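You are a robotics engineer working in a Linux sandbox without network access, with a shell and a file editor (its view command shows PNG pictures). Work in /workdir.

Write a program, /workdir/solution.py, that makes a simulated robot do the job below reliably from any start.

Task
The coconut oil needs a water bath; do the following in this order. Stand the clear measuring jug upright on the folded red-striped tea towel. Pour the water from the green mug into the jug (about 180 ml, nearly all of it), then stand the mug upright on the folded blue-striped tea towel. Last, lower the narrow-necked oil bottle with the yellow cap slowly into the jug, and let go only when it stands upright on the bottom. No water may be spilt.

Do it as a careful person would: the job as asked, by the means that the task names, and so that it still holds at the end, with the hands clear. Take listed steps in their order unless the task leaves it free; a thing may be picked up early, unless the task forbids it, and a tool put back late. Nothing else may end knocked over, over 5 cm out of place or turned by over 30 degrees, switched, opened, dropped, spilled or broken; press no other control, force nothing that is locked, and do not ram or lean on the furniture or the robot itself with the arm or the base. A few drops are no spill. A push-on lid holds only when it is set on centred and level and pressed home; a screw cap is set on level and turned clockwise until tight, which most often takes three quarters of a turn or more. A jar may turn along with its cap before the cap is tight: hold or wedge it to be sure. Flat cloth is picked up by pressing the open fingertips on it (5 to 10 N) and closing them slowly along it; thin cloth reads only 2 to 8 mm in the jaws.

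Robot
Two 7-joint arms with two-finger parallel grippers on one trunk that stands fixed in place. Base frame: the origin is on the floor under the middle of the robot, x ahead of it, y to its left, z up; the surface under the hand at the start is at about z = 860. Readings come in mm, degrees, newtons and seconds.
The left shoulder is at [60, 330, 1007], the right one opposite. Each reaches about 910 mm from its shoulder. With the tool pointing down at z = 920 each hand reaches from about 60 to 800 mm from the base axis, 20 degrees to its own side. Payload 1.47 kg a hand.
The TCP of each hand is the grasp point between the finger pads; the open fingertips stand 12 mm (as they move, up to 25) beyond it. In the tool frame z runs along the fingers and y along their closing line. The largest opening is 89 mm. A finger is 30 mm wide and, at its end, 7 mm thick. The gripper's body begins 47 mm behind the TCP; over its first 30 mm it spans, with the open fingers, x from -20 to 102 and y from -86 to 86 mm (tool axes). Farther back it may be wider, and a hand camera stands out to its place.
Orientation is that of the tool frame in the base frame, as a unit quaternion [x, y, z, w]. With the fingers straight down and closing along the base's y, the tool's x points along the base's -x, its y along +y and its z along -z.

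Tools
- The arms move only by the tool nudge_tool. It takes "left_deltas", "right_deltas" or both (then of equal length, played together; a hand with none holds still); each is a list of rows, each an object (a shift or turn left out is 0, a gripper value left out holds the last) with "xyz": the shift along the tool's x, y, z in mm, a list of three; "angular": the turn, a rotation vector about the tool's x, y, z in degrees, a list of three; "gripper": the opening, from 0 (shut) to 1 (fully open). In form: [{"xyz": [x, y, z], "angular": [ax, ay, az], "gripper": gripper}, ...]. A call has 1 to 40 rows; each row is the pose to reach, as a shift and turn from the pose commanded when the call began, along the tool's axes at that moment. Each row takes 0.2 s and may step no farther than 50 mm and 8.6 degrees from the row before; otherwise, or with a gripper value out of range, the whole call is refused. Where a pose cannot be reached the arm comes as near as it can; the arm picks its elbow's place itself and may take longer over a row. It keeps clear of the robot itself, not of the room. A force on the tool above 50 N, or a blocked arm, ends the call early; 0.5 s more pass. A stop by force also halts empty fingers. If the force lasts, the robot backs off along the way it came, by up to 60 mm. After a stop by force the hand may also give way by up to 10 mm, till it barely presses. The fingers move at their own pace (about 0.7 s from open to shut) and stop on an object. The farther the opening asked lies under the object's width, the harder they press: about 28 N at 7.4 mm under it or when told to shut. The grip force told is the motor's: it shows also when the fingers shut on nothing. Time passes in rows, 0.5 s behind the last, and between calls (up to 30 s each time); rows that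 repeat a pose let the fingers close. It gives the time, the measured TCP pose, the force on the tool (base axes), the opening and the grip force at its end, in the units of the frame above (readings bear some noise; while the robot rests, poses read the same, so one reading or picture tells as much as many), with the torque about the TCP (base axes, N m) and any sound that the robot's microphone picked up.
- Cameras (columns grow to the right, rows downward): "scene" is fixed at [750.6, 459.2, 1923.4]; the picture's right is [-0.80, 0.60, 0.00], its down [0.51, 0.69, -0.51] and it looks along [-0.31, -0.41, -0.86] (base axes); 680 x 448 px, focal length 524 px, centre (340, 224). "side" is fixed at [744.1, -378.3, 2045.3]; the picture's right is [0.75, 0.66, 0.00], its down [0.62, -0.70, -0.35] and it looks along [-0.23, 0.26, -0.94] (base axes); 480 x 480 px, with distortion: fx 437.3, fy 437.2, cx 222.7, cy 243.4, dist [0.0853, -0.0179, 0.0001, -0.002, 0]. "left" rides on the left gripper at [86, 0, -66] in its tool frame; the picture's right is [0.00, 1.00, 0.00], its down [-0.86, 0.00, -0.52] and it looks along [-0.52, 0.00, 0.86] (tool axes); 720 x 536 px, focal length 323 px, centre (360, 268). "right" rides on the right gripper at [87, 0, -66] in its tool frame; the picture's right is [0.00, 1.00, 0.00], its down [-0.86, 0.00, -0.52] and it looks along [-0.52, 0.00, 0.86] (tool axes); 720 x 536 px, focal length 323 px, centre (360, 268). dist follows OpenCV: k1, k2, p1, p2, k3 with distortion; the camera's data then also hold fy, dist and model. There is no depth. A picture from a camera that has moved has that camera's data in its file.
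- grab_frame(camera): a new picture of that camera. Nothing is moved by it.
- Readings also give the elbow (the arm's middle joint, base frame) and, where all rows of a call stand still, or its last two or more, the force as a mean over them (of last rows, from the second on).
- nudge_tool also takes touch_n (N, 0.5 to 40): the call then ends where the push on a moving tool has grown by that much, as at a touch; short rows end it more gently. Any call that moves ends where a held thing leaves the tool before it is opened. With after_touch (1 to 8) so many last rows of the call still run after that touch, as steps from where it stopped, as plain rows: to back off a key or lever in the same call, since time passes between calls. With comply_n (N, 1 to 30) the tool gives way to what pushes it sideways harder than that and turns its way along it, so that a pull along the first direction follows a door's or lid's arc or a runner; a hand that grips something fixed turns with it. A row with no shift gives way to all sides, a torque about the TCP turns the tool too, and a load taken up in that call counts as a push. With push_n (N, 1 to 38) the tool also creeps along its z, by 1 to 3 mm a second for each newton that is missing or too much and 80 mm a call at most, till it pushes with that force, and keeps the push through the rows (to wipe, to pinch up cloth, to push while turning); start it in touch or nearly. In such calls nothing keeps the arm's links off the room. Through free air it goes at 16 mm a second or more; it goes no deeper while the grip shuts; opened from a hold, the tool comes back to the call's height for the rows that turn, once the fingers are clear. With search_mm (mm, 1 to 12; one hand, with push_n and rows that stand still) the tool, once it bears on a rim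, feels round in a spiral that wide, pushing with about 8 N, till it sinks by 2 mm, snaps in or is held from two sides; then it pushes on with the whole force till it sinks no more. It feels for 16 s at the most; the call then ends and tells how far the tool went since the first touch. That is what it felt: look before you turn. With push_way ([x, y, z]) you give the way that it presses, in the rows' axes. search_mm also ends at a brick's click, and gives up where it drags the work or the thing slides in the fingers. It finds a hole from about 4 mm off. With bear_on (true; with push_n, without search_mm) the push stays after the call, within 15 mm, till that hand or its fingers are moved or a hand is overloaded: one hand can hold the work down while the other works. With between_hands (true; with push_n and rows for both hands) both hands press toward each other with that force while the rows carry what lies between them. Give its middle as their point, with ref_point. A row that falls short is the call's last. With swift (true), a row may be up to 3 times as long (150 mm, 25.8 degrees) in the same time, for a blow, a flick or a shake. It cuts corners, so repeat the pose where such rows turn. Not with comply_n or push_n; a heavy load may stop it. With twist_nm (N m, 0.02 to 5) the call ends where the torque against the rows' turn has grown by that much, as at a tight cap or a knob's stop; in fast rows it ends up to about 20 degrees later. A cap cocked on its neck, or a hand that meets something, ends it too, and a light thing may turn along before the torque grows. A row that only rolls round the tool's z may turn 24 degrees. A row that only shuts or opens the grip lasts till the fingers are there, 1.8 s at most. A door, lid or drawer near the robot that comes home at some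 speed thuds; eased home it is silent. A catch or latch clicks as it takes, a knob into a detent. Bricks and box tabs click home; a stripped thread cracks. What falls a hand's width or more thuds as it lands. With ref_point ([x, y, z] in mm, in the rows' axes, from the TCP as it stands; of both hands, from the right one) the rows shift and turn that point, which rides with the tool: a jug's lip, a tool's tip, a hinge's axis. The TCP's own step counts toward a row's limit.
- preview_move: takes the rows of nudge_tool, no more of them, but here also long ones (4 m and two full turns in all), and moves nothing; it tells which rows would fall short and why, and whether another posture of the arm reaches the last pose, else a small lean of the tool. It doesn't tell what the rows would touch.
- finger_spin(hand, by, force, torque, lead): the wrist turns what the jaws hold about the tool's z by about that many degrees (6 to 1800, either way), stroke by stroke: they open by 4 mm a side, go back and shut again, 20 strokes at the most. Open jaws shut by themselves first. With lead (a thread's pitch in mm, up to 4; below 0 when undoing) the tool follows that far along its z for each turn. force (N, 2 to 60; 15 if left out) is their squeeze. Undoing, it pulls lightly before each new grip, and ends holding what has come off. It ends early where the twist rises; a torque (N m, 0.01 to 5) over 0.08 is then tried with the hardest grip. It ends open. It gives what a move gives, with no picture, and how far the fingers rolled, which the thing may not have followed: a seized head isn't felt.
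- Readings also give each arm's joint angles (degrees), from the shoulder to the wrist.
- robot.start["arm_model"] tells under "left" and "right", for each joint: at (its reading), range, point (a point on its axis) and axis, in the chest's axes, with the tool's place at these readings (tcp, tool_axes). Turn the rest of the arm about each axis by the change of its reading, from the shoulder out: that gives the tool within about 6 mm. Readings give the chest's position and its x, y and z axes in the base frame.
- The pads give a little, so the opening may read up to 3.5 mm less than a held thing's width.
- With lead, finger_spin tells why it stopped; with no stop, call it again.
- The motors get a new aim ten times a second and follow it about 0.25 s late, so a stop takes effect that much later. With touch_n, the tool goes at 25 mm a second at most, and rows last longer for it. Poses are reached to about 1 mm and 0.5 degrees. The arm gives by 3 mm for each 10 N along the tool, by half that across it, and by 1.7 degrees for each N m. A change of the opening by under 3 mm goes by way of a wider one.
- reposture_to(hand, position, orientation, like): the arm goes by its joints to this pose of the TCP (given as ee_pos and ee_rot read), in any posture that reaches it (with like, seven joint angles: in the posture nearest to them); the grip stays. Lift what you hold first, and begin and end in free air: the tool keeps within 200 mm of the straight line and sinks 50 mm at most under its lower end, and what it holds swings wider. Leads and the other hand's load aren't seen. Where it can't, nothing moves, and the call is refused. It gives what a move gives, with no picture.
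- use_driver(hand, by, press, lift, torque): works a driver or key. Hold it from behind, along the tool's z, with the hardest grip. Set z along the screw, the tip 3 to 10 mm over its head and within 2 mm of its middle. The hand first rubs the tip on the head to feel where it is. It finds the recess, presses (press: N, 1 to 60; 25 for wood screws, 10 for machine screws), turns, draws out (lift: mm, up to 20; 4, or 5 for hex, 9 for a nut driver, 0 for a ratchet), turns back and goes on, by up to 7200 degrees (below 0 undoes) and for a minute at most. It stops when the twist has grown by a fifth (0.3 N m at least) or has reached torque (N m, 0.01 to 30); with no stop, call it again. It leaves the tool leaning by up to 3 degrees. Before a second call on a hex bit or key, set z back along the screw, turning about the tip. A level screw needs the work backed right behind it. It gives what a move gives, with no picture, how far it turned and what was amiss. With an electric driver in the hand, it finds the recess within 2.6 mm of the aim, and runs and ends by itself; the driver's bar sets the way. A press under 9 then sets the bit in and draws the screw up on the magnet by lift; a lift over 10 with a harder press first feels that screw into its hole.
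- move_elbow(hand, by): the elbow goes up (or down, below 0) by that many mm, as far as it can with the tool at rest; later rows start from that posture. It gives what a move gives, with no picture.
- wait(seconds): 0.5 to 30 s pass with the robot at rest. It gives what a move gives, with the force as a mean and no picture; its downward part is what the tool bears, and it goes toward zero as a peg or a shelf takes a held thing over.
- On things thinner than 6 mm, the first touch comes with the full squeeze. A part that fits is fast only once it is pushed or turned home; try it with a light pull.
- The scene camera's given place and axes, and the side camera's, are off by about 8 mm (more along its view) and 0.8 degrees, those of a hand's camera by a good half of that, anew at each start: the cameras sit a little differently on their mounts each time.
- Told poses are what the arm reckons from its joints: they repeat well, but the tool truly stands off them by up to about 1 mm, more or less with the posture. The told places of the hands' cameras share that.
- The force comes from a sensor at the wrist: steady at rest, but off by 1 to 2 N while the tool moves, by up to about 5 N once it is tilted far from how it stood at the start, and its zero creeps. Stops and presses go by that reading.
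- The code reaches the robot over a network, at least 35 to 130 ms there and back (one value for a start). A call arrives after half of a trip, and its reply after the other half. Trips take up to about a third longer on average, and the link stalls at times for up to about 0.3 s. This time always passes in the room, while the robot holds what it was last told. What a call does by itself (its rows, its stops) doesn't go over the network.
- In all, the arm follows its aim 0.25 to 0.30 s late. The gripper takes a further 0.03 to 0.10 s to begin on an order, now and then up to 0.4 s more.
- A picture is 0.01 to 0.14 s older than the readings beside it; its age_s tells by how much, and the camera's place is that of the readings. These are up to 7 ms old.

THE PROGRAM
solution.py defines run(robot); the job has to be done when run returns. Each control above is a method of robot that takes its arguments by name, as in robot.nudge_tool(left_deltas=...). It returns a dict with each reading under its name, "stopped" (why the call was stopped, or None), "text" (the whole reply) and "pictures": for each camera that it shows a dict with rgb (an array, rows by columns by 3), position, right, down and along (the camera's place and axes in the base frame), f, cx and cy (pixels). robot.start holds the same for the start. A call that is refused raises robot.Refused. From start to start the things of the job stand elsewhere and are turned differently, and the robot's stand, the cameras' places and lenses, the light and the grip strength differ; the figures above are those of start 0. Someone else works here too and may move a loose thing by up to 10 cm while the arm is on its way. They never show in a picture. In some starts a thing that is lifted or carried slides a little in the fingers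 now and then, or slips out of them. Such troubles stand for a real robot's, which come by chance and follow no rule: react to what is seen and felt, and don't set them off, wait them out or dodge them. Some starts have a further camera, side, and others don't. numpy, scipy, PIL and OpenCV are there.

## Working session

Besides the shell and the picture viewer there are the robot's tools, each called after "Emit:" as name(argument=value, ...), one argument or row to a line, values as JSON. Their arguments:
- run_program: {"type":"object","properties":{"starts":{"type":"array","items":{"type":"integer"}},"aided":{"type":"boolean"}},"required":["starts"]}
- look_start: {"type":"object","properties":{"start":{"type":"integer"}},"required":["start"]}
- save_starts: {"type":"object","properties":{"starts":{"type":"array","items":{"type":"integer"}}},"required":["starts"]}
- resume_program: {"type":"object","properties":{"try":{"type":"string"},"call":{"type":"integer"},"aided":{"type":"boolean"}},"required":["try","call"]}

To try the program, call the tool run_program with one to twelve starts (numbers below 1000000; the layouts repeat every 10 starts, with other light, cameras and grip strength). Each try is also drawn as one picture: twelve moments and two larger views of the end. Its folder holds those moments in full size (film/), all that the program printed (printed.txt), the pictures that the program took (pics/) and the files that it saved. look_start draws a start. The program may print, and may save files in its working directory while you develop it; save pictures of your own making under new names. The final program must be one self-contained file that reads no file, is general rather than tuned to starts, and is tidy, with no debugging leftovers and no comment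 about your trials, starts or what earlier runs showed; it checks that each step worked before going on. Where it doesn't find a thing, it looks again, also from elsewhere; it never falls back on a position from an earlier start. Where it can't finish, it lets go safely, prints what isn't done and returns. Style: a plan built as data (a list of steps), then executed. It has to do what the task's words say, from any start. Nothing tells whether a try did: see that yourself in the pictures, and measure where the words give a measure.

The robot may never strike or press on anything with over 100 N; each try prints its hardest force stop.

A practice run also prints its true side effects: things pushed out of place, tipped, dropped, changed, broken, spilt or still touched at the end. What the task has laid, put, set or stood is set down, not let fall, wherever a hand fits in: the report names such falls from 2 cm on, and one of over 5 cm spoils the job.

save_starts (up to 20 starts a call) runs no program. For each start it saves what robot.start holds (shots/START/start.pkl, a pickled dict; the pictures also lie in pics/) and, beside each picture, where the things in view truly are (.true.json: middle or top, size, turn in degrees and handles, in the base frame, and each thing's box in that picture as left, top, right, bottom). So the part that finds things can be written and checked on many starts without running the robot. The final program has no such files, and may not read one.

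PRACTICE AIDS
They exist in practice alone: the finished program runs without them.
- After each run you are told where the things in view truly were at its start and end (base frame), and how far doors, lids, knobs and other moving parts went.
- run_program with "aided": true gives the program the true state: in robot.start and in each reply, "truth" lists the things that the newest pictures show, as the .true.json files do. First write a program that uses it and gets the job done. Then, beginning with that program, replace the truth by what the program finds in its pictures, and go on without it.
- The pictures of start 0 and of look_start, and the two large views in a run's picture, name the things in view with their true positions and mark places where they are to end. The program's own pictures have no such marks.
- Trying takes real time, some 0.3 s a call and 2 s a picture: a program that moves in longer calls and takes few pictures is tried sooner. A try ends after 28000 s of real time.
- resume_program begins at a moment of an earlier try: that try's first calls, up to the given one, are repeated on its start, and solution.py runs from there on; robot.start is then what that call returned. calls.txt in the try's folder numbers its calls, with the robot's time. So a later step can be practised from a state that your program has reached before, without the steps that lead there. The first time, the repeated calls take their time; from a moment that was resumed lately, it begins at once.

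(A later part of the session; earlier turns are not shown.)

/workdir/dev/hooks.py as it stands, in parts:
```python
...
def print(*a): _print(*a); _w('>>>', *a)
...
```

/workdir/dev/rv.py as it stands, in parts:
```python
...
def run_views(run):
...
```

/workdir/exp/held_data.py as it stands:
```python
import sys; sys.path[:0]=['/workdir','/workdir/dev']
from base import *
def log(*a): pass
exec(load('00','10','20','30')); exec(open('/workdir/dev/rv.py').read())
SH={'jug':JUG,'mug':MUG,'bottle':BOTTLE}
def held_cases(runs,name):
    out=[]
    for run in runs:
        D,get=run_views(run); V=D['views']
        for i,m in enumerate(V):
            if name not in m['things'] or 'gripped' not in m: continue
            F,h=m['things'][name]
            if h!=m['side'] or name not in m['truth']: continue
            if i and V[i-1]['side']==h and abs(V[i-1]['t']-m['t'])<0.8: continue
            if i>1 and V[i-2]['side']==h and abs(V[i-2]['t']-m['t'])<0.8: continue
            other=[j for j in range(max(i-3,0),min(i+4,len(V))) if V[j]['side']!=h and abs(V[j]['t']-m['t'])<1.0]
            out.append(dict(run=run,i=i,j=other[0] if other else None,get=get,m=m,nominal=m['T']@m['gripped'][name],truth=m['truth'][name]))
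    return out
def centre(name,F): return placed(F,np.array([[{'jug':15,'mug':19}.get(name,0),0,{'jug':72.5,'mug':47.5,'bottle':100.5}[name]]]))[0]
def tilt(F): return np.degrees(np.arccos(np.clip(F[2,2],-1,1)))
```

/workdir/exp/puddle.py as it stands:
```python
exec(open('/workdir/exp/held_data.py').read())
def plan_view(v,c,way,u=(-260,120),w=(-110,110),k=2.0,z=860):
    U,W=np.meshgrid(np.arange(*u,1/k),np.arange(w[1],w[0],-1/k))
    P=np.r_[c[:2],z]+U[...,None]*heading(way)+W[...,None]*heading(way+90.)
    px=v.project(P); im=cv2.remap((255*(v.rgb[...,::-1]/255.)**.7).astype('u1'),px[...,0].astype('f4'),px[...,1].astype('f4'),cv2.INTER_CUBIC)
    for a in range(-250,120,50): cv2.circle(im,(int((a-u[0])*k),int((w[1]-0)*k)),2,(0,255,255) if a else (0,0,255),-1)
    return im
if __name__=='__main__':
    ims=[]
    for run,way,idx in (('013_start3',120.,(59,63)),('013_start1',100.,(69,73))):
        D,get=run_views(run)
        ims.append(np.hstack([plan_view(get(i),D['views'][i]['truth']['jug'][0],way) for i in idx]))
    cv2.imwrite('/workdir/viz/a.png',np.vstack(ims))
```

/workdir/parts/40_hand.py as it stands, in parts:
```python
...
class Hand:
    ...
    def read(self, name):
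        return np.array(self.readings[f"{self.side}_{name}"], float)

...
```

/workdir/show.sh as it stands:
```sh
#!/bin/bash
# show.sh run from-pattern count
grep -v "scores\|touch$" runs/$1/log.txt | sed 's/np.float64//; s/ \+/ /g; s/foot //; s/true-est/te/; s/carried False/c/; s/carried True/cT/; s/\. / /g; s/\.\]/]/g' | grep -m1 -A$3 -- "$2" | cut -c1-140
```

Emit:
run_program(
  starts=[3,23,33,43,53,63,73,83,93,103,113,123],
  aided=true,
)

```text
start 3: the program ran to its end; ended at 153 s after 66 calls; force stops 0; side effects: mug green is still touched; picture: runs/014_start3/film.png
truly, at the start (base frame, mm): measuring jug middle [456.0, 135.0, 932.0], turned 166.0 degrees; folded tea towel middle [445.0, -191.0, 868.0], turned -20.0 degrees; mug middle [399.0, -518.0, 907.0], turned -115.0 degrees; folded tea towel middle [493.0, 360.0, 868.0], turned -13.0 degrees; oil bottle middle [730.0, -97.0, 960.0], turned -86.0 degrees; jug top [470.0, 132.0, 864.0], turned 166.0 degrees
truly, at the end (base frame, mm): measuring jug middle [431.0, -185.0, 949.0], turned 167.0 degrees; folded tea towel middle [446.0, -192.0, 868.0], turned -20.0 degrees; mug middle [440.0, -534.0, 1091.0], turned -60.0 degrees; folded tea towel middle [493.0, 360.0, 868.0], turned -13.0 degrees; oil bottle middle [730.0, -97.0, 960.0], turned -86.0 degrees; jug top [445.0, -188.0, 881.0], turned 167.0 degrees; tumbler middle [775.0, -525.0, 986.0], turned -86.0 degrees; glass mug middle [762.0, -428.0, 985.0], turned -98.0 degrees; tea cup middle [737.0, -212.0, 1068.0], turned -176.0 degrees; oil bottle cap middle [730.0, -97.0, 1055.0], turned -86.0 degrees; side plate middle [839.0, -494.0, 1148.0], turned -64.0 degrees; side plate middle [840.0,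 -512.0, 1146.0], turned -73.0 degrees; side plate middle [838.0, -477.0, 1148.0], turned -58.0 degrees; saucer middle [842.0, -538.0, 1130.0], turned -78.0 degrees; side plate middle [836.0, -456.0, 1153.0], turned -42.0 degrees; juice glass middle [758.0, -312.0, 977.0], turned -86.0 degrees
truly, parts that move: beater turns from 0 (shut) to 360 (open) degrees: -0 at the start, -0 to -0 on the way, -0 at the end
VARIANT {'rate': 85, 'inside': 38, 'start': 30.0}
poured 202.85423037716615
real 910 cpu 7

start 23: the program ran to its end; ended at 159 s after 70 calls; force stops 0; side effects: mug green is still touched; picture: runs/014_start23/film.png
truly, at the start (base frame, mm): measuring jug middle [456.0, 135.0, 932.0], turned 166.0 degrees; folded tea towel middle [445.0, -191.0, 868.0], turned -20.0 degrees; mug middle [399.0, -518.0, 907.0], turned -115.0 degrees; folded tea towel middle [493.0, 360.0, 868.0], turned -13.0 degrees; oil bottle middle [730.0, -97.0, 960.0], turned -86.0 degrees; jug top [470.0, 132.0, 864.0], turned 166.0 degrees; oil bottle cap middle [730.0, -97.0, 1055.0], turned -86.0 degrees; tea cup middle [737.0, -212.0, 1068.0], turned -176.0 degrees; small dip bowl middle [625.0, -136.0, 879.0], turned -84.0 degrees
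truly, at the end (base frame, mm): measuring jug middle [432.0, -184.0, 949.0], turned 166.0 degrees; folded tea towel middle [445.0, -192.0, 868.0], turned -20.0 degrees; mug middle [440.0, -528.0, 1094.0], turned -60.0 degrees; folded tea towel middle [493.0, 360.0, 868.0], turned -13.0 degrees; oil bottle middle [730.0, -97.0, 960.0], turned -86.0 degrees; jug top [446.0, -188.0, 881.0], turned 166.0 degrees; tumbler middle [775.0, -525.0, 986.0], turned -86.0 degrees; glass mug middle [762.0, -428.0, 985.0], turned -98.0 degrees; tea cup middle [737.0, -212.0, 1068.0], turned -176.0 degrees; oil bottle cap middle [730.0, -97.0, 1055.0], turned -86.0 degrees; juice glass middle [758.0, -312.0, 977.0], turned -86.0 degrees; side plate middle [836.0, -456.0, 1153.0], turned -42.0 degrees; side plate middle [835.0, -435.0, 1148.0], turned 4.0 degrees; side plate middle [833.0, -410.0, 1149.0], turned 4.0 degrees; lunch plate middle [830.0, -381.0, 1176.0], turned -59.0 degrees; small dip bowl middle [625.0, -136.0, 879.0], turned -84.0 degrees
truly, parts that move: beater turns from 0 (shut) to 360 (open) degrees: -0 at the start, -0 to -0 on the way, -0 at the end
VARIANT {'rate': 42, 'inside': 56, 'start': 30.0}
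poured 203.87359836901123
real 840 cpu 7

start 33: the program ran to its end; ended at 160 s after 70 calls; force stops 0; side effects: mug green is still touched; picture: runs/014_start33/film.png
truly, at the start (base frame, mm): measuring jug middle [456.0, 135.0, 932.0], turned 166.0 degrees; folded tea towel middle [445.0, -191.0, 868.0], turned -20.0 degrees; mug middle [399.0, -518.0, 907.0], turned -115.0 degrees; folded tea towel middle [493.0, 360.0, 868.0], turned -13.0 degrees; oil bottle middle [730.0, -97.0, 960.0], turned -86.0 degrees; jug top [470.0, 132.0, 864.0], turned 166.0 degrees; oil bottle cap middle [730.0, -97.0, 1055.0], turned -86.0 degrees; tea cup middle [737.0, -212.0, 1068.0], turned -176.0 degrees; small dip bowl middle [625.0, -136.0, 879.0], turned -84.0 degrees
truly, at the end (base frame, mm): measuring jug middle [432.0, -185.0, 949.0], turned 166.0 degrees; folded tea towel middle [445.0, -192.0, 868.0], turned -20.0 degrees; mug middle [439.0, -534.0, 1092.0], turned -60.0 degrees; folded tea towel middle [493.0, 360.0, 868.0], turned -13.0 degrees; oil bottle middle [730.0, -97.0, 960.0], turned -86.0 degrees; jug top [446.0, -188.0, 881.0], turned 166.0 degrees; tumbler middle [775.0, -525.0, 986.0], turned -86.0 degrees; glass mug middle [762.0, -428.0, 985.0], turned -98.0 degrees; tea cup middle [737.0, -212.0, 1068.0], turned -176.0 degrees; oil bottle cap middle [730.0, -97.0, 1055.0], turned -86.0 degrees; side plate middle [839.0, -494.0, 1148.0], turned -64.0 degrees; side plate middle [838.0, -477.0, 1148.0], turned -58.0 degrees; side plate middle [836.0, -456.0, 1153.0], turned -42.0 degrees; juice glass middle [758.0, -312.0, 977.0], turned -86.0 degrees; side plate middle [835.0, -435.0, 1148.0], turned 4.0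 degrees; side plate middle [833.0, -410.0, 1149.0], turned 4.0 degrees
truly, parts that move: beater turns from 0 (shut) to 360 (open) degrees: -0 at the start, -0 to -0 on the way, -0 at the end
VARIANT {'rate': 42, 'inside': 38, 'start': 30.0}
poured 169.21508664627933
real 1005 cpu 6

start 43: the program ran to its end; ended at 66 s after 34 calls; force stops 0; side effects: jug is still touched; picture: runs/014_start43/film.png
truly, at the start (base frame, mm): measuring jug middle [456.0, 135.0, 932.0], turned 166.0 degrees; folded tea towel middle [445.0, -191.0, 868.0], turned -20.0 degrees; mug middle [399.0, -518.0, 907.0], turned -115.0 degrees; folded tea towel middle [493.0, 360.0, 868.0], turned -13.0 degrees; oil bottle middle [730.0, -97.0, 960.0], turned -86.0 degrees; jug top [470.0, 132.0, 864.0], turned 166.0 degrees; oil bottle cap middle [730.0, -97.0, 1055.0], turned -86.0 degrees; tea cup middle [737.0, -212.0, 1068.0], turned -176.0 degrees; small dip bowl middle [625.0, -136.0, 879.0], turned -84.0 degrees
truly, at the end (base frame, mm): measuring jug middle [432.0, -185.0, 968.0], turned 165.0 degrees; folded tea towel middle [445.0, -193.0, 868.0], turned -20.0 degrees; mug middle [399.0, -518.0, 907.0], turned -115.0 degrees; folded tea towel middle [493.0, 360.0, 868.0], turned -13.0 degrees; oil bottle middle [730.0, -97.0, 960.0], turned -86.0 degrees; jug top [446.0, -188.0, 899.0], turned 165.0 degrees; small dip bowl middle [625.0, -136.0, 879.0], turned -84.0 degrees; oil bottle cap middle [730.0, -97.0, 1055.0], turned -86.0 degrees; tea cup middle [737.0, -212.0, 1068.0], turned -176.0 degrees; tea cup middle [748.0, -199.0, 968.0], turned -176.0 degrees; juice glass middle [758.0, -312.0, 977.0], turned -86.0 degrees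; chilli packet middle [829.0, -118.0, 929.0], turned -96.0 degrees; tea cup middle [850.0, -202.0, 1071.0], turned -176.0 degrees; glass mug middle [762.0, -428.0, 985.0], turned -98.0 degrees; tea cup middle [860.0, -198.0, 969.0], turned -176.0 degrees; dinner plate middle [824.0, -292.0, 1195.0], turned -38.0 degrees
truly, parts that move: beater turns from 0 (shut) to 360 (open) degrees: -0 at the start, -0 to -0 on the way, -0 at the end
VARIANT {'rate': 42, 'inside': 56, 'start': 30.0}
Traceback (most recent call last):
  File "solution.py", line 1378, in run
    try: _run(_Spy(robot))
         ~~~~^^^^^^^^^^^^^
  File "solution.py", line 1404, in _exp
    stand_on_towel(job, JUG, 'red')
    ~~~~~~~~~~~~~~^^^^^^^^^^^^^^^^^
  File "solution.py", line 1194, in stand_on_towel
    job.set_down(thing, route[1][0])
    ~~~~~~~~~~~~^^^^^^^^^^^^^^^^^^^^
  File "solution.py", line 1089, in set_down
    raise Mishap(f"the {thing.shape.name} touched down too early")
<run_path>.Mishap: the jug touched down too early

real 263 cpu 2

start 53: the program ran to its end; ended at 162 s after 72 calls; force stops 0; side effects: mug green is still touched; picture: runs/014_start53/film.png
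truly, at the start (base frame, mm): measuring jug middle [456.0, 135.0, 932.0], turned 166.0 degrees; folded tea towel middle [445.0, -191.0, 868.0], turned -20.0 degrees; mug middle [399.0, -518.0, 907.0], turned -115.0 degrees; folded tea towel middle [493.0, 360.0, 868.0], turned -13.0 degrees; oil bottle middle [730.0, -97.0, 960.0], turned -86.0 degrees; jug top [470.0, 132.0, 864.0], turned 166.0 degrees
truly, at the end (base frame, mm): measuring jug middle [431.0, -185.0, 949.0], turned 164.0 degrees; folded tea towel middle [445.0, -192.0, 868.0], turned -20.0 degrees; mug middle [442.0, -541.0, 1092.0], turned -60.0 degrees; folded tea towel middle [493.0, 360.0, 868.0], turned -13.0 degrees; oil bottle middle [730.0, -97.0, 960.0], turned -86.0 degrees; jug top [445.0, -189.0, 881.0], turned 164.0 degrees; tumbler middle [775.0, -525.0, 986.0], turned -86.0 degrees; glass mug middle [762.0, -428.0, 985.0], turned -98.0 degrees; tea cup middle [737.0, -212.0, 1068.0], turned -176.0 degrees; oil bottle cap middle [730.0, -97.0, 1055.0], turned -86.0 degrees; side plate middle [838.0, -477.0, 1148.0], turned -58.0 degrees; side plate middle [836.0, -456.0, 1153.0], turned -42.0 degrees; juice glass middle [758.0, -312.0, 977.0], turned -86.0 degrees; side plate middle [835.0, -435.0, 1148.0], turned 4.0 degrees; side plate middle [833.0, -410.0, 1149.0], turned 4.0 degrees; small dip bowl middle [625.0, -136.0, 879.0], turned -84.0 degrees
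truly, parts that move: beater turns from 0 (shut) to 360 (open) degrees: -0 at the start, -0 to -0 on the way, -0 at the end
VARIANT {'rate': 85, 'inside': 38, 'start': 30.0}
poured 207.95107033639147
real 913 cpu 5

start 63: the program ran to its end; ended at 160 s after 70 calls; force stops 0; side effects: mug green is still touched; picture: runs/014_start63/film.png
truly, at the start (base frame, mm): measuring jug middle [456.0, 135.0, 932.0], turned 166.0 degrees; folded tea towel middle [445.0, -191.0, 868.0], turned -20.0 degrees; mug middle [399.0, -518.0, 907.0], turned -115.0 degrees; folded tea towel middle [493.0, 360.0, 868.0], turned -13.0 degrees; oil bottle middle [730.0, -97.0, 960.0], turned -86.0 degrees; jug top [470.0, 132.0, 864.0], turned 166.0 degrees; oil bottle cap middle [730.0, -97.0, 1055.0], turned -86.0 degrees; tea cup middle [737.0, -212.0, 1068.0], turned -176.0 degrees
truly, at the end (base frame, mm): measuring jug middle [431.0, -185.0, 949.0], turned 166.0 degrees; folded tea towel middle [446.0, -192.0, 868.0], turned -20.0 degrees; mug middle [444.0, -544.0, 1095.0], turned -60.0 degrees; folded tea towel middle [493.0, 360.0, 868.0], turned -13.0 degrees; oil bottle middle [730.0, -97.0, 960.0], turned -86.0 degrees; jug top [445.0, -189.0, 881.0], turned 166.0 degrees; tumbler middle [775.0, -525.0, 986.0], turned -86.0 degrees; glass mug middle [762.0, -428.0, 985.0], turned -98.0 degrees; tea cup middle [737.0, -212.0, 1068.0], turned -176.0 degrees; oil bottle cap middle [730.0, -97.0, 1055.0], turned -86.0 degrees; side plate middle [839.0, -494.0, 1148.0], turned -64.0 degrees; side plate middle [840.0, -512.0, 1146.0], turned -73.0 degrees; saucer middle [842.0, -538.0, 1130.0], turned -78.0 degrees; side plate middle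 [838.0, -477.0, 1148.0], turned -58.0 degrees; side plate middle [836.0, -455.0, 1153.0], turned -42.0 degrees; juice glass middle [758.0, -312.0, 977.0], turned -86.0 degrees
truly, parts that move: beater turns from 0 (shut) to 360 (open) degrees: -0 at the start, -0 to -0 on the way, -0 at the end
VARIANT {'rate': 32, 'inside': 38, 'start': 38.0}
poured 197.75739041794088
real 921 cpu 5

start 73: the program ran to its end; ended at 153 s after 68 calls; force stops 0; side effects: mug green is still touched; picture: runs/014_start73/film.png
truly, at the start (base frame, mm): measuring jug middle [456.0, 135.0, 932.0], turned 166.0 degrees; folded tea towel middle [445.0, -191.0, 868.0], turned -20.0 degrees; mug middle [399.0, -518.0, 907.0], turned -115.0 degrees; folded tea towel middle [493.0, 360.0, 868.0], turned -13.0 degrees; oil bottle middle [730.0, -97.0, 960.0], turned -86.0 degrees; jug top [470.0, 132.0, 864.0], turned 166.0 degrees
truly, at the end (base frame, mm): measuring jug middle [432.0, -185.0, 949.0], turned 167.0 degrees; folded tea towel middle [445.0, -192.0, 868.0], turned -20.0 degrees; mug middle [442.0, -538.0, 1093.0], turned -60.0 degrees; folded tea towel middle [493.0, 360.0, 868.0], turned -13.0 degrees; oil bottle middle [730.0, -97.0, 960.0], turned -86.0 degrees; jug top [446.0, -188.0, 881.0], turned 167.0 degrees; tumbler middle [775.0, -525.0, 986.0], turned -86.0 degrees; glass mug middle [762.0, -428.0, 985.0], turned -98.0 degrees; tea cup middle [737.0, -212.0, 1068.0], turned -176.0 degrees; oil bottle cap middle [730.0, -97.0, 1055.0], turned -86.0 degrees; side plate middle [839.0, -494.0, 1148.0], turned -64.0 degrees; side plate middle [840.0, -512.0, 1146.0], turned -73.0 degrees; saucer middle [842.0, -538.0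, 1130.0], turned -78.0 degrees; side plate middle [838.0, -477.0, 1148.0], turned -58.0 degrees; side plate middle [836.0, -456.0, 1153.0], turned -42.0 degrees; juice glass middle [758.0, -312.0, 977.0], turned -86.0 degrees
truly, parts that move: beater turns from 0 (shut) to 360 (open) degrees: -0 at the start, -0 to -0 on the way, -0 at the end
VARIANT {'rate': 60, 'inside': 38, 'start': 30.0}
poured 206.93170234454638
real 889 cpu 6

start 83: the program ran to its end; ended at 165 s after 74 calls; force stops 0; side effects: mug green is still touched; picture: runs/014_start83/film.png
truly, at the start (base frame, mm): measuring jug middle [456.0, 135.0, 932.0], turned 166.0 degrees; folded tea towel middle [445.0, -191.0, 868.0], turned -20.0 degrees; mug middle [399.0, -518.0, 907.0], turned -115.0 degrees; folded tea towel middle [493.0, 360.0, 868.0], turned -13.0 degrees; oil bottle middle [730.0, -97.0, 960.0], turned -86.0 degrees; jug top [470.0, 132.0, 864.0], turned 166.0 degrees
truly, at the end (base frame, mm): measuring jug middle [427.0, -177.0, 949.0], turned 162.0 degrees; folded tea towel middle [441.0, -186.0, 868.0], turned -21.0 degrees; mug middle [438.0, -535.0, 1078.0], turned -60.0 degrees; folded tea towel middle [493.0, 360.0, 868.0], turned -13.0 degrees; oil bottle middle [730.0, -97.0, 960.0], turned -86.0 degrees; jug top [441.0, -181.0, 881.0], turned 162.0 degrees; tumbler middle [775.0, -525.0, 986.0], turned -86.0 degrees; glass mug middle [762.0, -428.0, 985.0], turned -98.0 degrees; tea cup middle [737.0, -212.0, 1068.0], turned -176.0 degrees; oil bottle cap middle [730.0, -97.0, 1055.0], turned -86.0 degrees; side plate middle [836.0, -456.0, 1153.0], turned -42.0 degrees; juice glass middle [758.0, -312.0, 977.0],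 turned -86.0 degrees; side plate middle [835.0, -435.0, 1148.0], turned 4.0 degrees; side plate middle [833.0, -410.0, 1149.0], turned 4.0 degrees; small dip bowl middle [625.0, -136.0, 879.0], turned -84.0 degrees; lunch plate middle [830.0, -381.0, 1176.0], turned -59.0 degrees
truly, parts that move: beater turns from 0 (shut) to 360 (open) degrees: -0 at the start, -0 to -0 on the way, -0 at the end
VARIANT {'rate': 42, 'inside': 38, 'start': 30.0}
poured 199.796126401631
real 1045 cpu 5

start 93: the program ran to its end; ended at 154 s after 68 calls; force stops 0; side effects: mug green is still touched; picture: runs/014_start93/film.png
truly, at the start (base frame, mm): measuring jug middle [456.0, 135.0, 932.0], turned 166.0 degrees; folded tea towel middle [445.0, -191.0, 868.0], turned -20.0 degrees; mug middle [399.0, -518.0, 907.0], turned -115.0 degrees; folded tea towel middle [493.0, 360.0, 868.0], turned -13.0 degrees; oil bottle middle [730.0, -97.0, 960.0], turned -86.0 degrees; jug top [470.0, 132.0, 864.0], turned 166.0 degrees
truly, at the end (base frame, mm): measuring jug middle [431.0, -185.0, 949.0], turned 166.0 degrees; folded tea towel middle [445.0, -192.0, 868.0], turned -20.0 degrees; mug middle [441.0, -538.0, 1094.0], turned -60.0 degrees; folded tea towel middle [493.0, 360.0, 868.0], turned -13.0 degrees; oil bottle middle [730.0, -97.0, 960.0], turned -86.0 degrees; jug top [445.0, -188.0, 881.0], turned 166.0 degrees; tumbler middle [775.0, -525.0, 986.0], turned -86.0 degrees; glass mug middle [762.0, -428.0, 985.0], turned -98.0 degrees; tea cup middle [737.0, -212.0, 1068.0], turned -176.0 degrees; oil bottle cap middle [730.0, -97.0, 1055.0], turned -86.0 degrees; side plate middle [836.0, -455.0, 1153.0], turned -42.0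 degrees; juice glass middle [758.0, -312.0, 977.0], turned -86.0 degrees; side plate middle [835.0, -435.0, 1148.0], turned 4.0 degrees; side plate middle [833.0, -410.0, 1149.0], turned 4.0 degrees; small dip bowl middle [625.0, -136.0, 879.0], turned -84.0 degrees; lunch plate middle [830.0, -381.0, 1176.0], turned -59.0 degrees
truly, parts that move: beater turns from 0 (shut) to 360 (open) degrees: -0 at the start, -0 to -0 on the way, -0 at the end
VARIANT {'rate': 60, 'inside': 38, 'start': 30.0}
poured 195.71865443425082
real 920 cpu 7

start 103: the program ran to its end; ended at 160 s after 70 calls; force stops 0; side effects: mug green is still touched; picture: runs/014_start103/film.png
truly, at the start (base frame, mm): measuring jug middle [456.0, 135.0, 932.0], turned 166.0 degrees; folded tea towel middle [445.0, -191.0, 868.0], turned -20.0 degrees; mug middle [399.0, -518.0, 907.0], turned -115.0 degrees; folded tea towel middle [493.0, 360.0, 868.0], turned -13.0 degrees; oil bottle middle [730.0, -97.0, 960.0], turned -86.0 degrees; jug top [470.0, 132.0, 864.0], turned 166.0 degrees
truly, at the end (base frame, mm): measuring jug middle [431.0, -186.0, 949.0], turned 166.0 degrees; folded tea towel middle [445.0, -192.0, 868.0], turned -20.0 degrees; mug middle [442.0, -533.0, 1095.0], turned -59.0 degrees; folded tea towel middle [493.0, 360.0, 868.0], turned -13.0 degrees; oil bottle middle [730.0, -97.0, 960.0], turned -86.0 degrees; jug top [445.0, -189.0, 881.0], turned 166.0 degrees; tumbler middle [775.0, -525.0, 986.0], turned -86.0 degrees; glass mug middle [762.0, -428.0, 985.0], turned -98.0 degrees; tea cup middle [737.0, -212.0, 1068.0], turned -176.0 degrees; oil bottle cap middle [730.0, -97.0, 1055.0], turned -86.0 degrees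; juice glass middle [758.0, -312.0, 977.0], turned -86.0 degrees; small dip bowl middle [625.0, -136.0, 879.0], turned -84.0 degrees; dish rack middle [836.0, -531.0, 1056.0], turned -86.0 degrees; steel plate middle [827.0, -351.0, 1191.0], turned -62.0 degrees; glass plate middle [826.0, -335.0, 1190.0], turned -51.0 degrees; dinner plate middle [824.0, -292.0, 1195.0], turned -38.0 degrees
VARIANT {'rate': 60, 'inside': 50, 'start': 30.0}
poured 175.33129459734963
real 838 cpu 6

start 113: the program ran to its end; ended at 154 s after 68 calls; force stops 0; side effects: mug green is still touched; picture: runs/014_start113/film.png
truly, at the start (base frame, mm): measuring jug middle [456.0, 135.0, 932.0], turned 166.0 degrees; folded tea towel middle [445.0, -191.0, 868.0], turned -20.0 degrees; mug middle [399.0, -518.0, 907.0], turned -115.0 degrees; folded tea towel middle [493.0, 360.0, 868.0], turned -13.0 degrees; oil bottle middle [730.0, -97.0, 960.0], turned -86.0 degrees; jug top [470.0, 132.0, 864.0], turned 166.0 degrees; oil bottle cap middle [730.0, -97.0, 1055.0], turned -86.0 degrees; tea cup middle [737.0, -212.0, 1068.0], turned -176.0 degrees; small dip bowl middle [625.0, -136.0, 879.0], turned -84.0 degrees
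truly, at the end (base frame, mm): measuring jug middle [431.0, -185.0, 949.0], turned 166.0 degrees; folded tea towel middle [446.0, -192.0, 868.0], turned -20.0 degrees; mug middle [441.0, -531.0, 1093.0], turned -60.0 degrees; folded tea towel middle [493.0, 360.0, 868.0], turned -13.0 degrees; oil bottle middle [730.0, -97.0, 960.0], turned -86.0 degrees; jug top [445.0, -188.0, 881.0], turned 166.0 degrees; tumbler middle [775.0, -525.0, 986.0], turned -86.0 degrees; glass mug middle [762.0, -428.0, 985.0], turned -98.0 degrees; tea cup middle [737.0, -212.0, 1068.0], turned -176.0 degrees; oil bottle cap middle [730.0, -97.0, 1055.0], turned -86.0 degrees; juice glass middle [758.0, -312.0, 977.0], turned -86.0 degrees; side plate middle [839.0, -494.0, 1148.0], turned -64.0 degrees; side plate middle [838.0, -477.0, 1148.0], turned -58.0 degrees; side plate middle [840.0, -512.0, 1146.0], turned -73.0 degrees; side plate middle [836.0, -456.0, 1153.0], turned -42.0 degrees; saucer middle [842.0, -538.0, 1130.0], turned -78.0 degrees
truly, parts that move: beater turns from 0 (shut) to 360 (open) degrees: -0 at the start, -0 to -0 on the way, -0 at the end
VARIANT {'rate': 60, 'inside': 50, 'start': 30.0}
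poured 197.75739041794088
real 924 cpu 6

start 123: the program ran to its end; ended at 160 s after 74 calls; force stops 0; side effects: mug green is still touched; picture: runs/014_start123/film.png
truly, at the start (base frame, mm): measuring jug middle [456.0, 135.0, 932.0], turned 166.0 degrees; folded tea towel middle [445.0, -191.0, 868.0], turned -20.0 degrees; mug middle [399.0, -518.0, 907.0], turned -115.0 degrees; folded tea towel middle [493.0, 360.0, 868.0], turned -13.0 degrees; oil bottle middle [730.0, -97.0, 960.0], turned -86.0 degrees; jug top [470.0, 132.0, 864.0], turned 166.0 degrees; oil bottle cap middle [730.0, -97.0, 1055.0], turned -86.0 degrees
truly, at the end (base frame, mm): measuring jug middle [432.0, -185.0, 949.0], turned 167.0 degrees; folded tea towel middle [446.0, -192.0, 868.0], turned -20.0 degrees; mug middle [442.0, -539.0, 1080.0], turned -60.0 degrees; folded tea towel middle [493.0, 360.0, 868.0], turned -13.0 degrees; oil bottle middle [730.0, -97.0, 960.0], turned -86.0 degrees; jug top [446.0, -188.0, 881.0], turned 167.0 degrees; tumbler middle [775.0, -525.0, 986.0], turned -86.0 degrees; glass mug middle [762.0, -428.0, 985.0], turned -98.0 degrees; tea cup middle [737.0, -212.0, 1068.0], turned -176.0 degrees; oil bottle cap middle [730.0, -97.0, 1055.0], turned -86.0 degrees; side plate middle [836.0, -456.0, 1153.0], turned -42.0 degrees; juice glass middle [758.0, -312.0, 977.0], turned -86.0 degrees; side plate middle [835.0, -435.0, 1148.0], turned 4.0 degrees; side plate middle [833.0, -410.0, 1149.0], turned 4.0 degrees; small dip bowl middle [625.0, -136.0, 879.0], turned -84.0 degrees; lunch plate middle [830.0, -381.0, 1176.0], turned -59.0 degrees
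VARIANT {'rate': 32, 'inside': 38, 'start': 38.0}
poured 207.95107033639147
real 1020 cpu 6
```

```bash
cd /workdir; cat > exp/pud2.py <<'EOF'
__name__='x'
exec(open('/workdir/exp/puddle.py').read())
import glob,os,re
runs=sorted(os.path.basename(p) for p in glob.glob(f'/workdir/runs/{sys.argv[1]}_*'))
rows=[]
for run in runs:
    txt=open(f'/workdir/runs/{run}/log.txt').read()
    V=re.search(r'VARIANT (.*)',txt).group(1); V=eval(V)
    if 'poured' not in txt: continue
    D,get=run_views(run); way=float(re.search(r'\] at .*\), (\d+),',txt).group(1))
    took=re.search(r'took (\S+)',txt).group(1)
    print(run,V,took,way,'|',re.search(r'\] at .*true-est (.*?) \(',txt).group(1),'|',re.search(r'tipped.*true-est (.*)',txt).group(1))
    im=plan_view(get(len(D['views'])-1),D['views'][-1]['truth']['jug'][0],way,u=(-290,100),w=(-100,100),k=1.6)
    cv2.putText(im,run[9:]+' '+' '.join(f'{k[:2]}{v}' for k,v in V.items()),(5,22),0,.7,(0,255,255),2)
    rows.append((tuple(V.values()),im))
rows.sort(key=lambda r:r[0]); ims=[r[1] for r in rows]
while len(ims)%3: ims.append(0*ims[0])
cv2.imwrite('/workdir/viz/a.png',np.vstack([np.hstack(ims[i:i+3]) for i in range(0,len(ims),3)]))
EOF
python3 exp/pud2.py 014; ./show.sh 014_start43 closed 14
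```

```text
[44s #20 v0] closed 5.90 27.3 [0.5 0.4 0 ] [-0.1 0 0 ] 
[46s #21 v0] c 5.90 jug [469 133 885] tilt 0 | te [ 0.2 -0.2 -24.5] tilt 0 
[47s #22 v0] weight [-0.1 -0.1 1.2] [ 0.1 0 -0 ] 
[47s #22 v0] carry 1.26 (0, 0) 903.00 
[52s #23 v0] c 5.90 jug [ 444 -189 903] tilt 0 | te [ 2 -0.3 -26.4] tilt 0 
[53s #24 v0] c 5.90 jug [ 445 -189 903] tilt 0 | te [ 1.8 0.2 -26.4] tilt 0 
[57s #27 v0] cT 5.90 jug [ 445 -190 903] tilt 0 | te [ 2 -0.2 -26.1] tilt 0 
[59s #29 v0] c 5.90 jug [ 445 -190 902] tilt 0 | te [ 2 -0.2 -26 ] tilt 0 
[62s #31 v0] c 5.90 jug [ 446 -190 902] tilt 0 | te [ 1.9 0 -25.9] tilt 0 
[64s #33 v0] down 25.35 3.26 
[66s #34 v0] c 5.90 jug [ 445 -188 921] tilt 0 | te [ 1.8 -0.3 -25.5] tilt 0 
>>> Traceback (most recent call last):
 File "solution.py", line 1378, in run
 try: _run(_Spy(robot))
 ~~~~^^^^^^^^^^^^^Traceback (most recent call last):
  File "/workdir/exp/pud2.py", line 2, in <module>
    exec(open('/workdir/exp/puddle.py').read())
    ~~~~^^^^^^^^^^^^^^^^^^^^^^^^^^^^^^^^^^^^^^^
  File "<string>", line 1, in <module>
  File "<string>", line 4, in <module>
  File "<string>", line 93, in <module>
    return wrap(cls)
    return _process_class(cls, init, repr, eq, order, unsafe_hash,
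                          frozen, match_args, kw_only, slots,
                          weakref_slot)
    and _is_type(type, cls, dataclasses, dataclasses.KW_ONLY,
        ~~~~~~~~^^^^^^^^^^^^^^^^^^^^^^^^^^^^^^^^^^^^^^^^^^^^^
                 _is_kw_only))):
                 ^^^^^^^^^^^^
    ns = sys.modules.get(cls.__module__).__dict__
         ^^^^^^^^^^^^^^^^^^^^^^^^^^^^^^^^^^^^^^^^
AttributeError: 'NoneType' object has no attribute '__dict__'. Did you mean: '__dir__'?
```

View /workdir/viz/a.png

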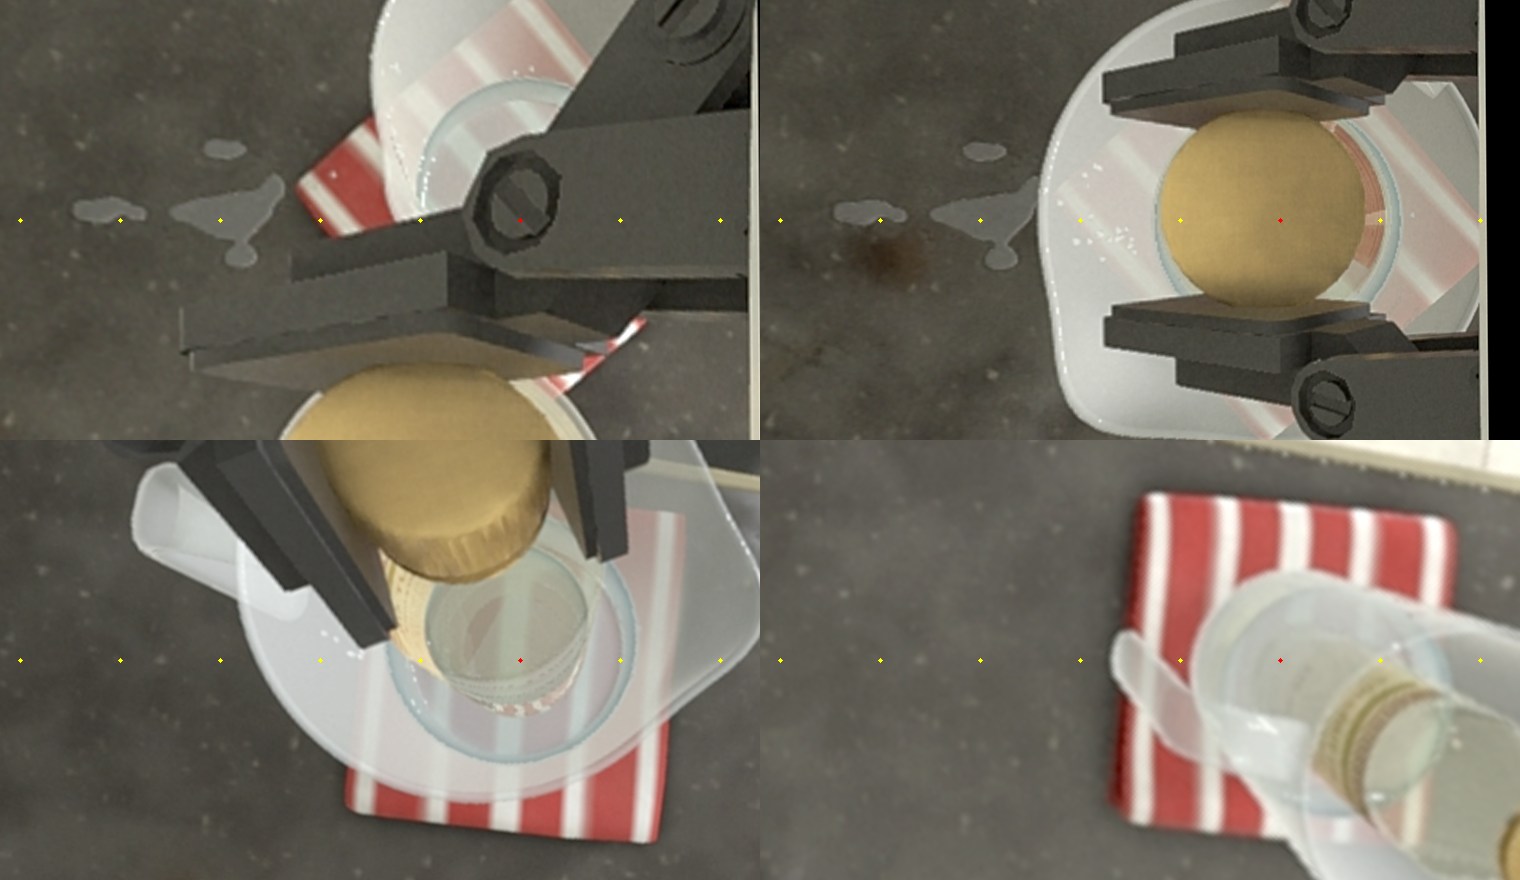

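```bash
cd /workdir; sed -i '1d' exp/pud2.py; sed -i "1s/.*/exec(open('\/workdir\/exp\/puddle.py').read().split('if __name__')[0])/" exp/pud2.py; python3 exp/pud2.py 014 && cp viz/a.png viz/pud014.png
```

```text
014_start103 {'rate': 60, 'inside': 50, 'start': 30.0} 2.60 120.0 | [ 0.1 -0.3 -0.4] tilt 0 | [ 1.4 -2.2 -2.3] tilt 106 
014_start113 {'rate': 60, 'inside': 50, 'start': 30.0} 2.60 120.0 | [-0.3  1.2 -1. ] tilt 0 | [ 0.7 -0.8 -1.7] tilt 106 
014_start123 {'rate': 32, 'inside': 38, 'start': 38.0} 3.40 120.0 | [ -2.4   4.3 -10.3] tilt 6 | [  5.3 -10.3  -1.1] tilt 102 
014_start23 {'rate': 42, 'inside': 56, 'start': 30.0} 3.20 120.0 | [0.1 1.1 0.3] tilt 0 | [ 0.9 -0.3 -1.7] tilt 107 
014_start3 {'rate': 85, 'inside': 38, 'start': 30.0} 2.30 120.0 | [-0.3  1.  -0.3] tilt 0 | [ 3.6 -5.4 -8.9] tilt 95 
014_start33 {'rate': 42, 'inside': 38, 'start': 30.0} 3.30 120.0 | [-0.6  1.   0.1] tilt 0 | [ 3.7 -5.8 -9.2] tilt 96 
014_start53 {'rate': 85, 'inside': 38, 'start': 30.0} 2.40 120.0 | [-0.7  1.2 -2.5] tilt 2 | [ 2.5 -3.6 -2.2] tilt 104 
014_start63 {'rate': 32, 'inside': 38, 'start': 38.0} 3.50 120.0 | [-0.8  0.7  0.5] tilt 0 | [ 0.3 -0.5 -0.6] tilt 107 
014_start73 {'rate': 60, 'inside': 38, 'start': 30.0} 2.60 120.0 | [-0.1  0.3 -0.5] tilt 0 | [ 2.  -2.7 -4.9] tilt 102 
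014_start83 {'rate': 42, 'inside': 38, 'start': 30.0} 3.40 120.0 | [-1.4  1.9 -5. ] tilt 3 | [  6.8 -10.8  -9.9] tilt 93 
014_start93 {'rate': 60, 'inside': 38, 'start': 30.0} 2.60 120.0 | [-1.   2.2 -0.4] tilt 0 | [ 2.5 -2.4 -4.1] tilt 103 
```

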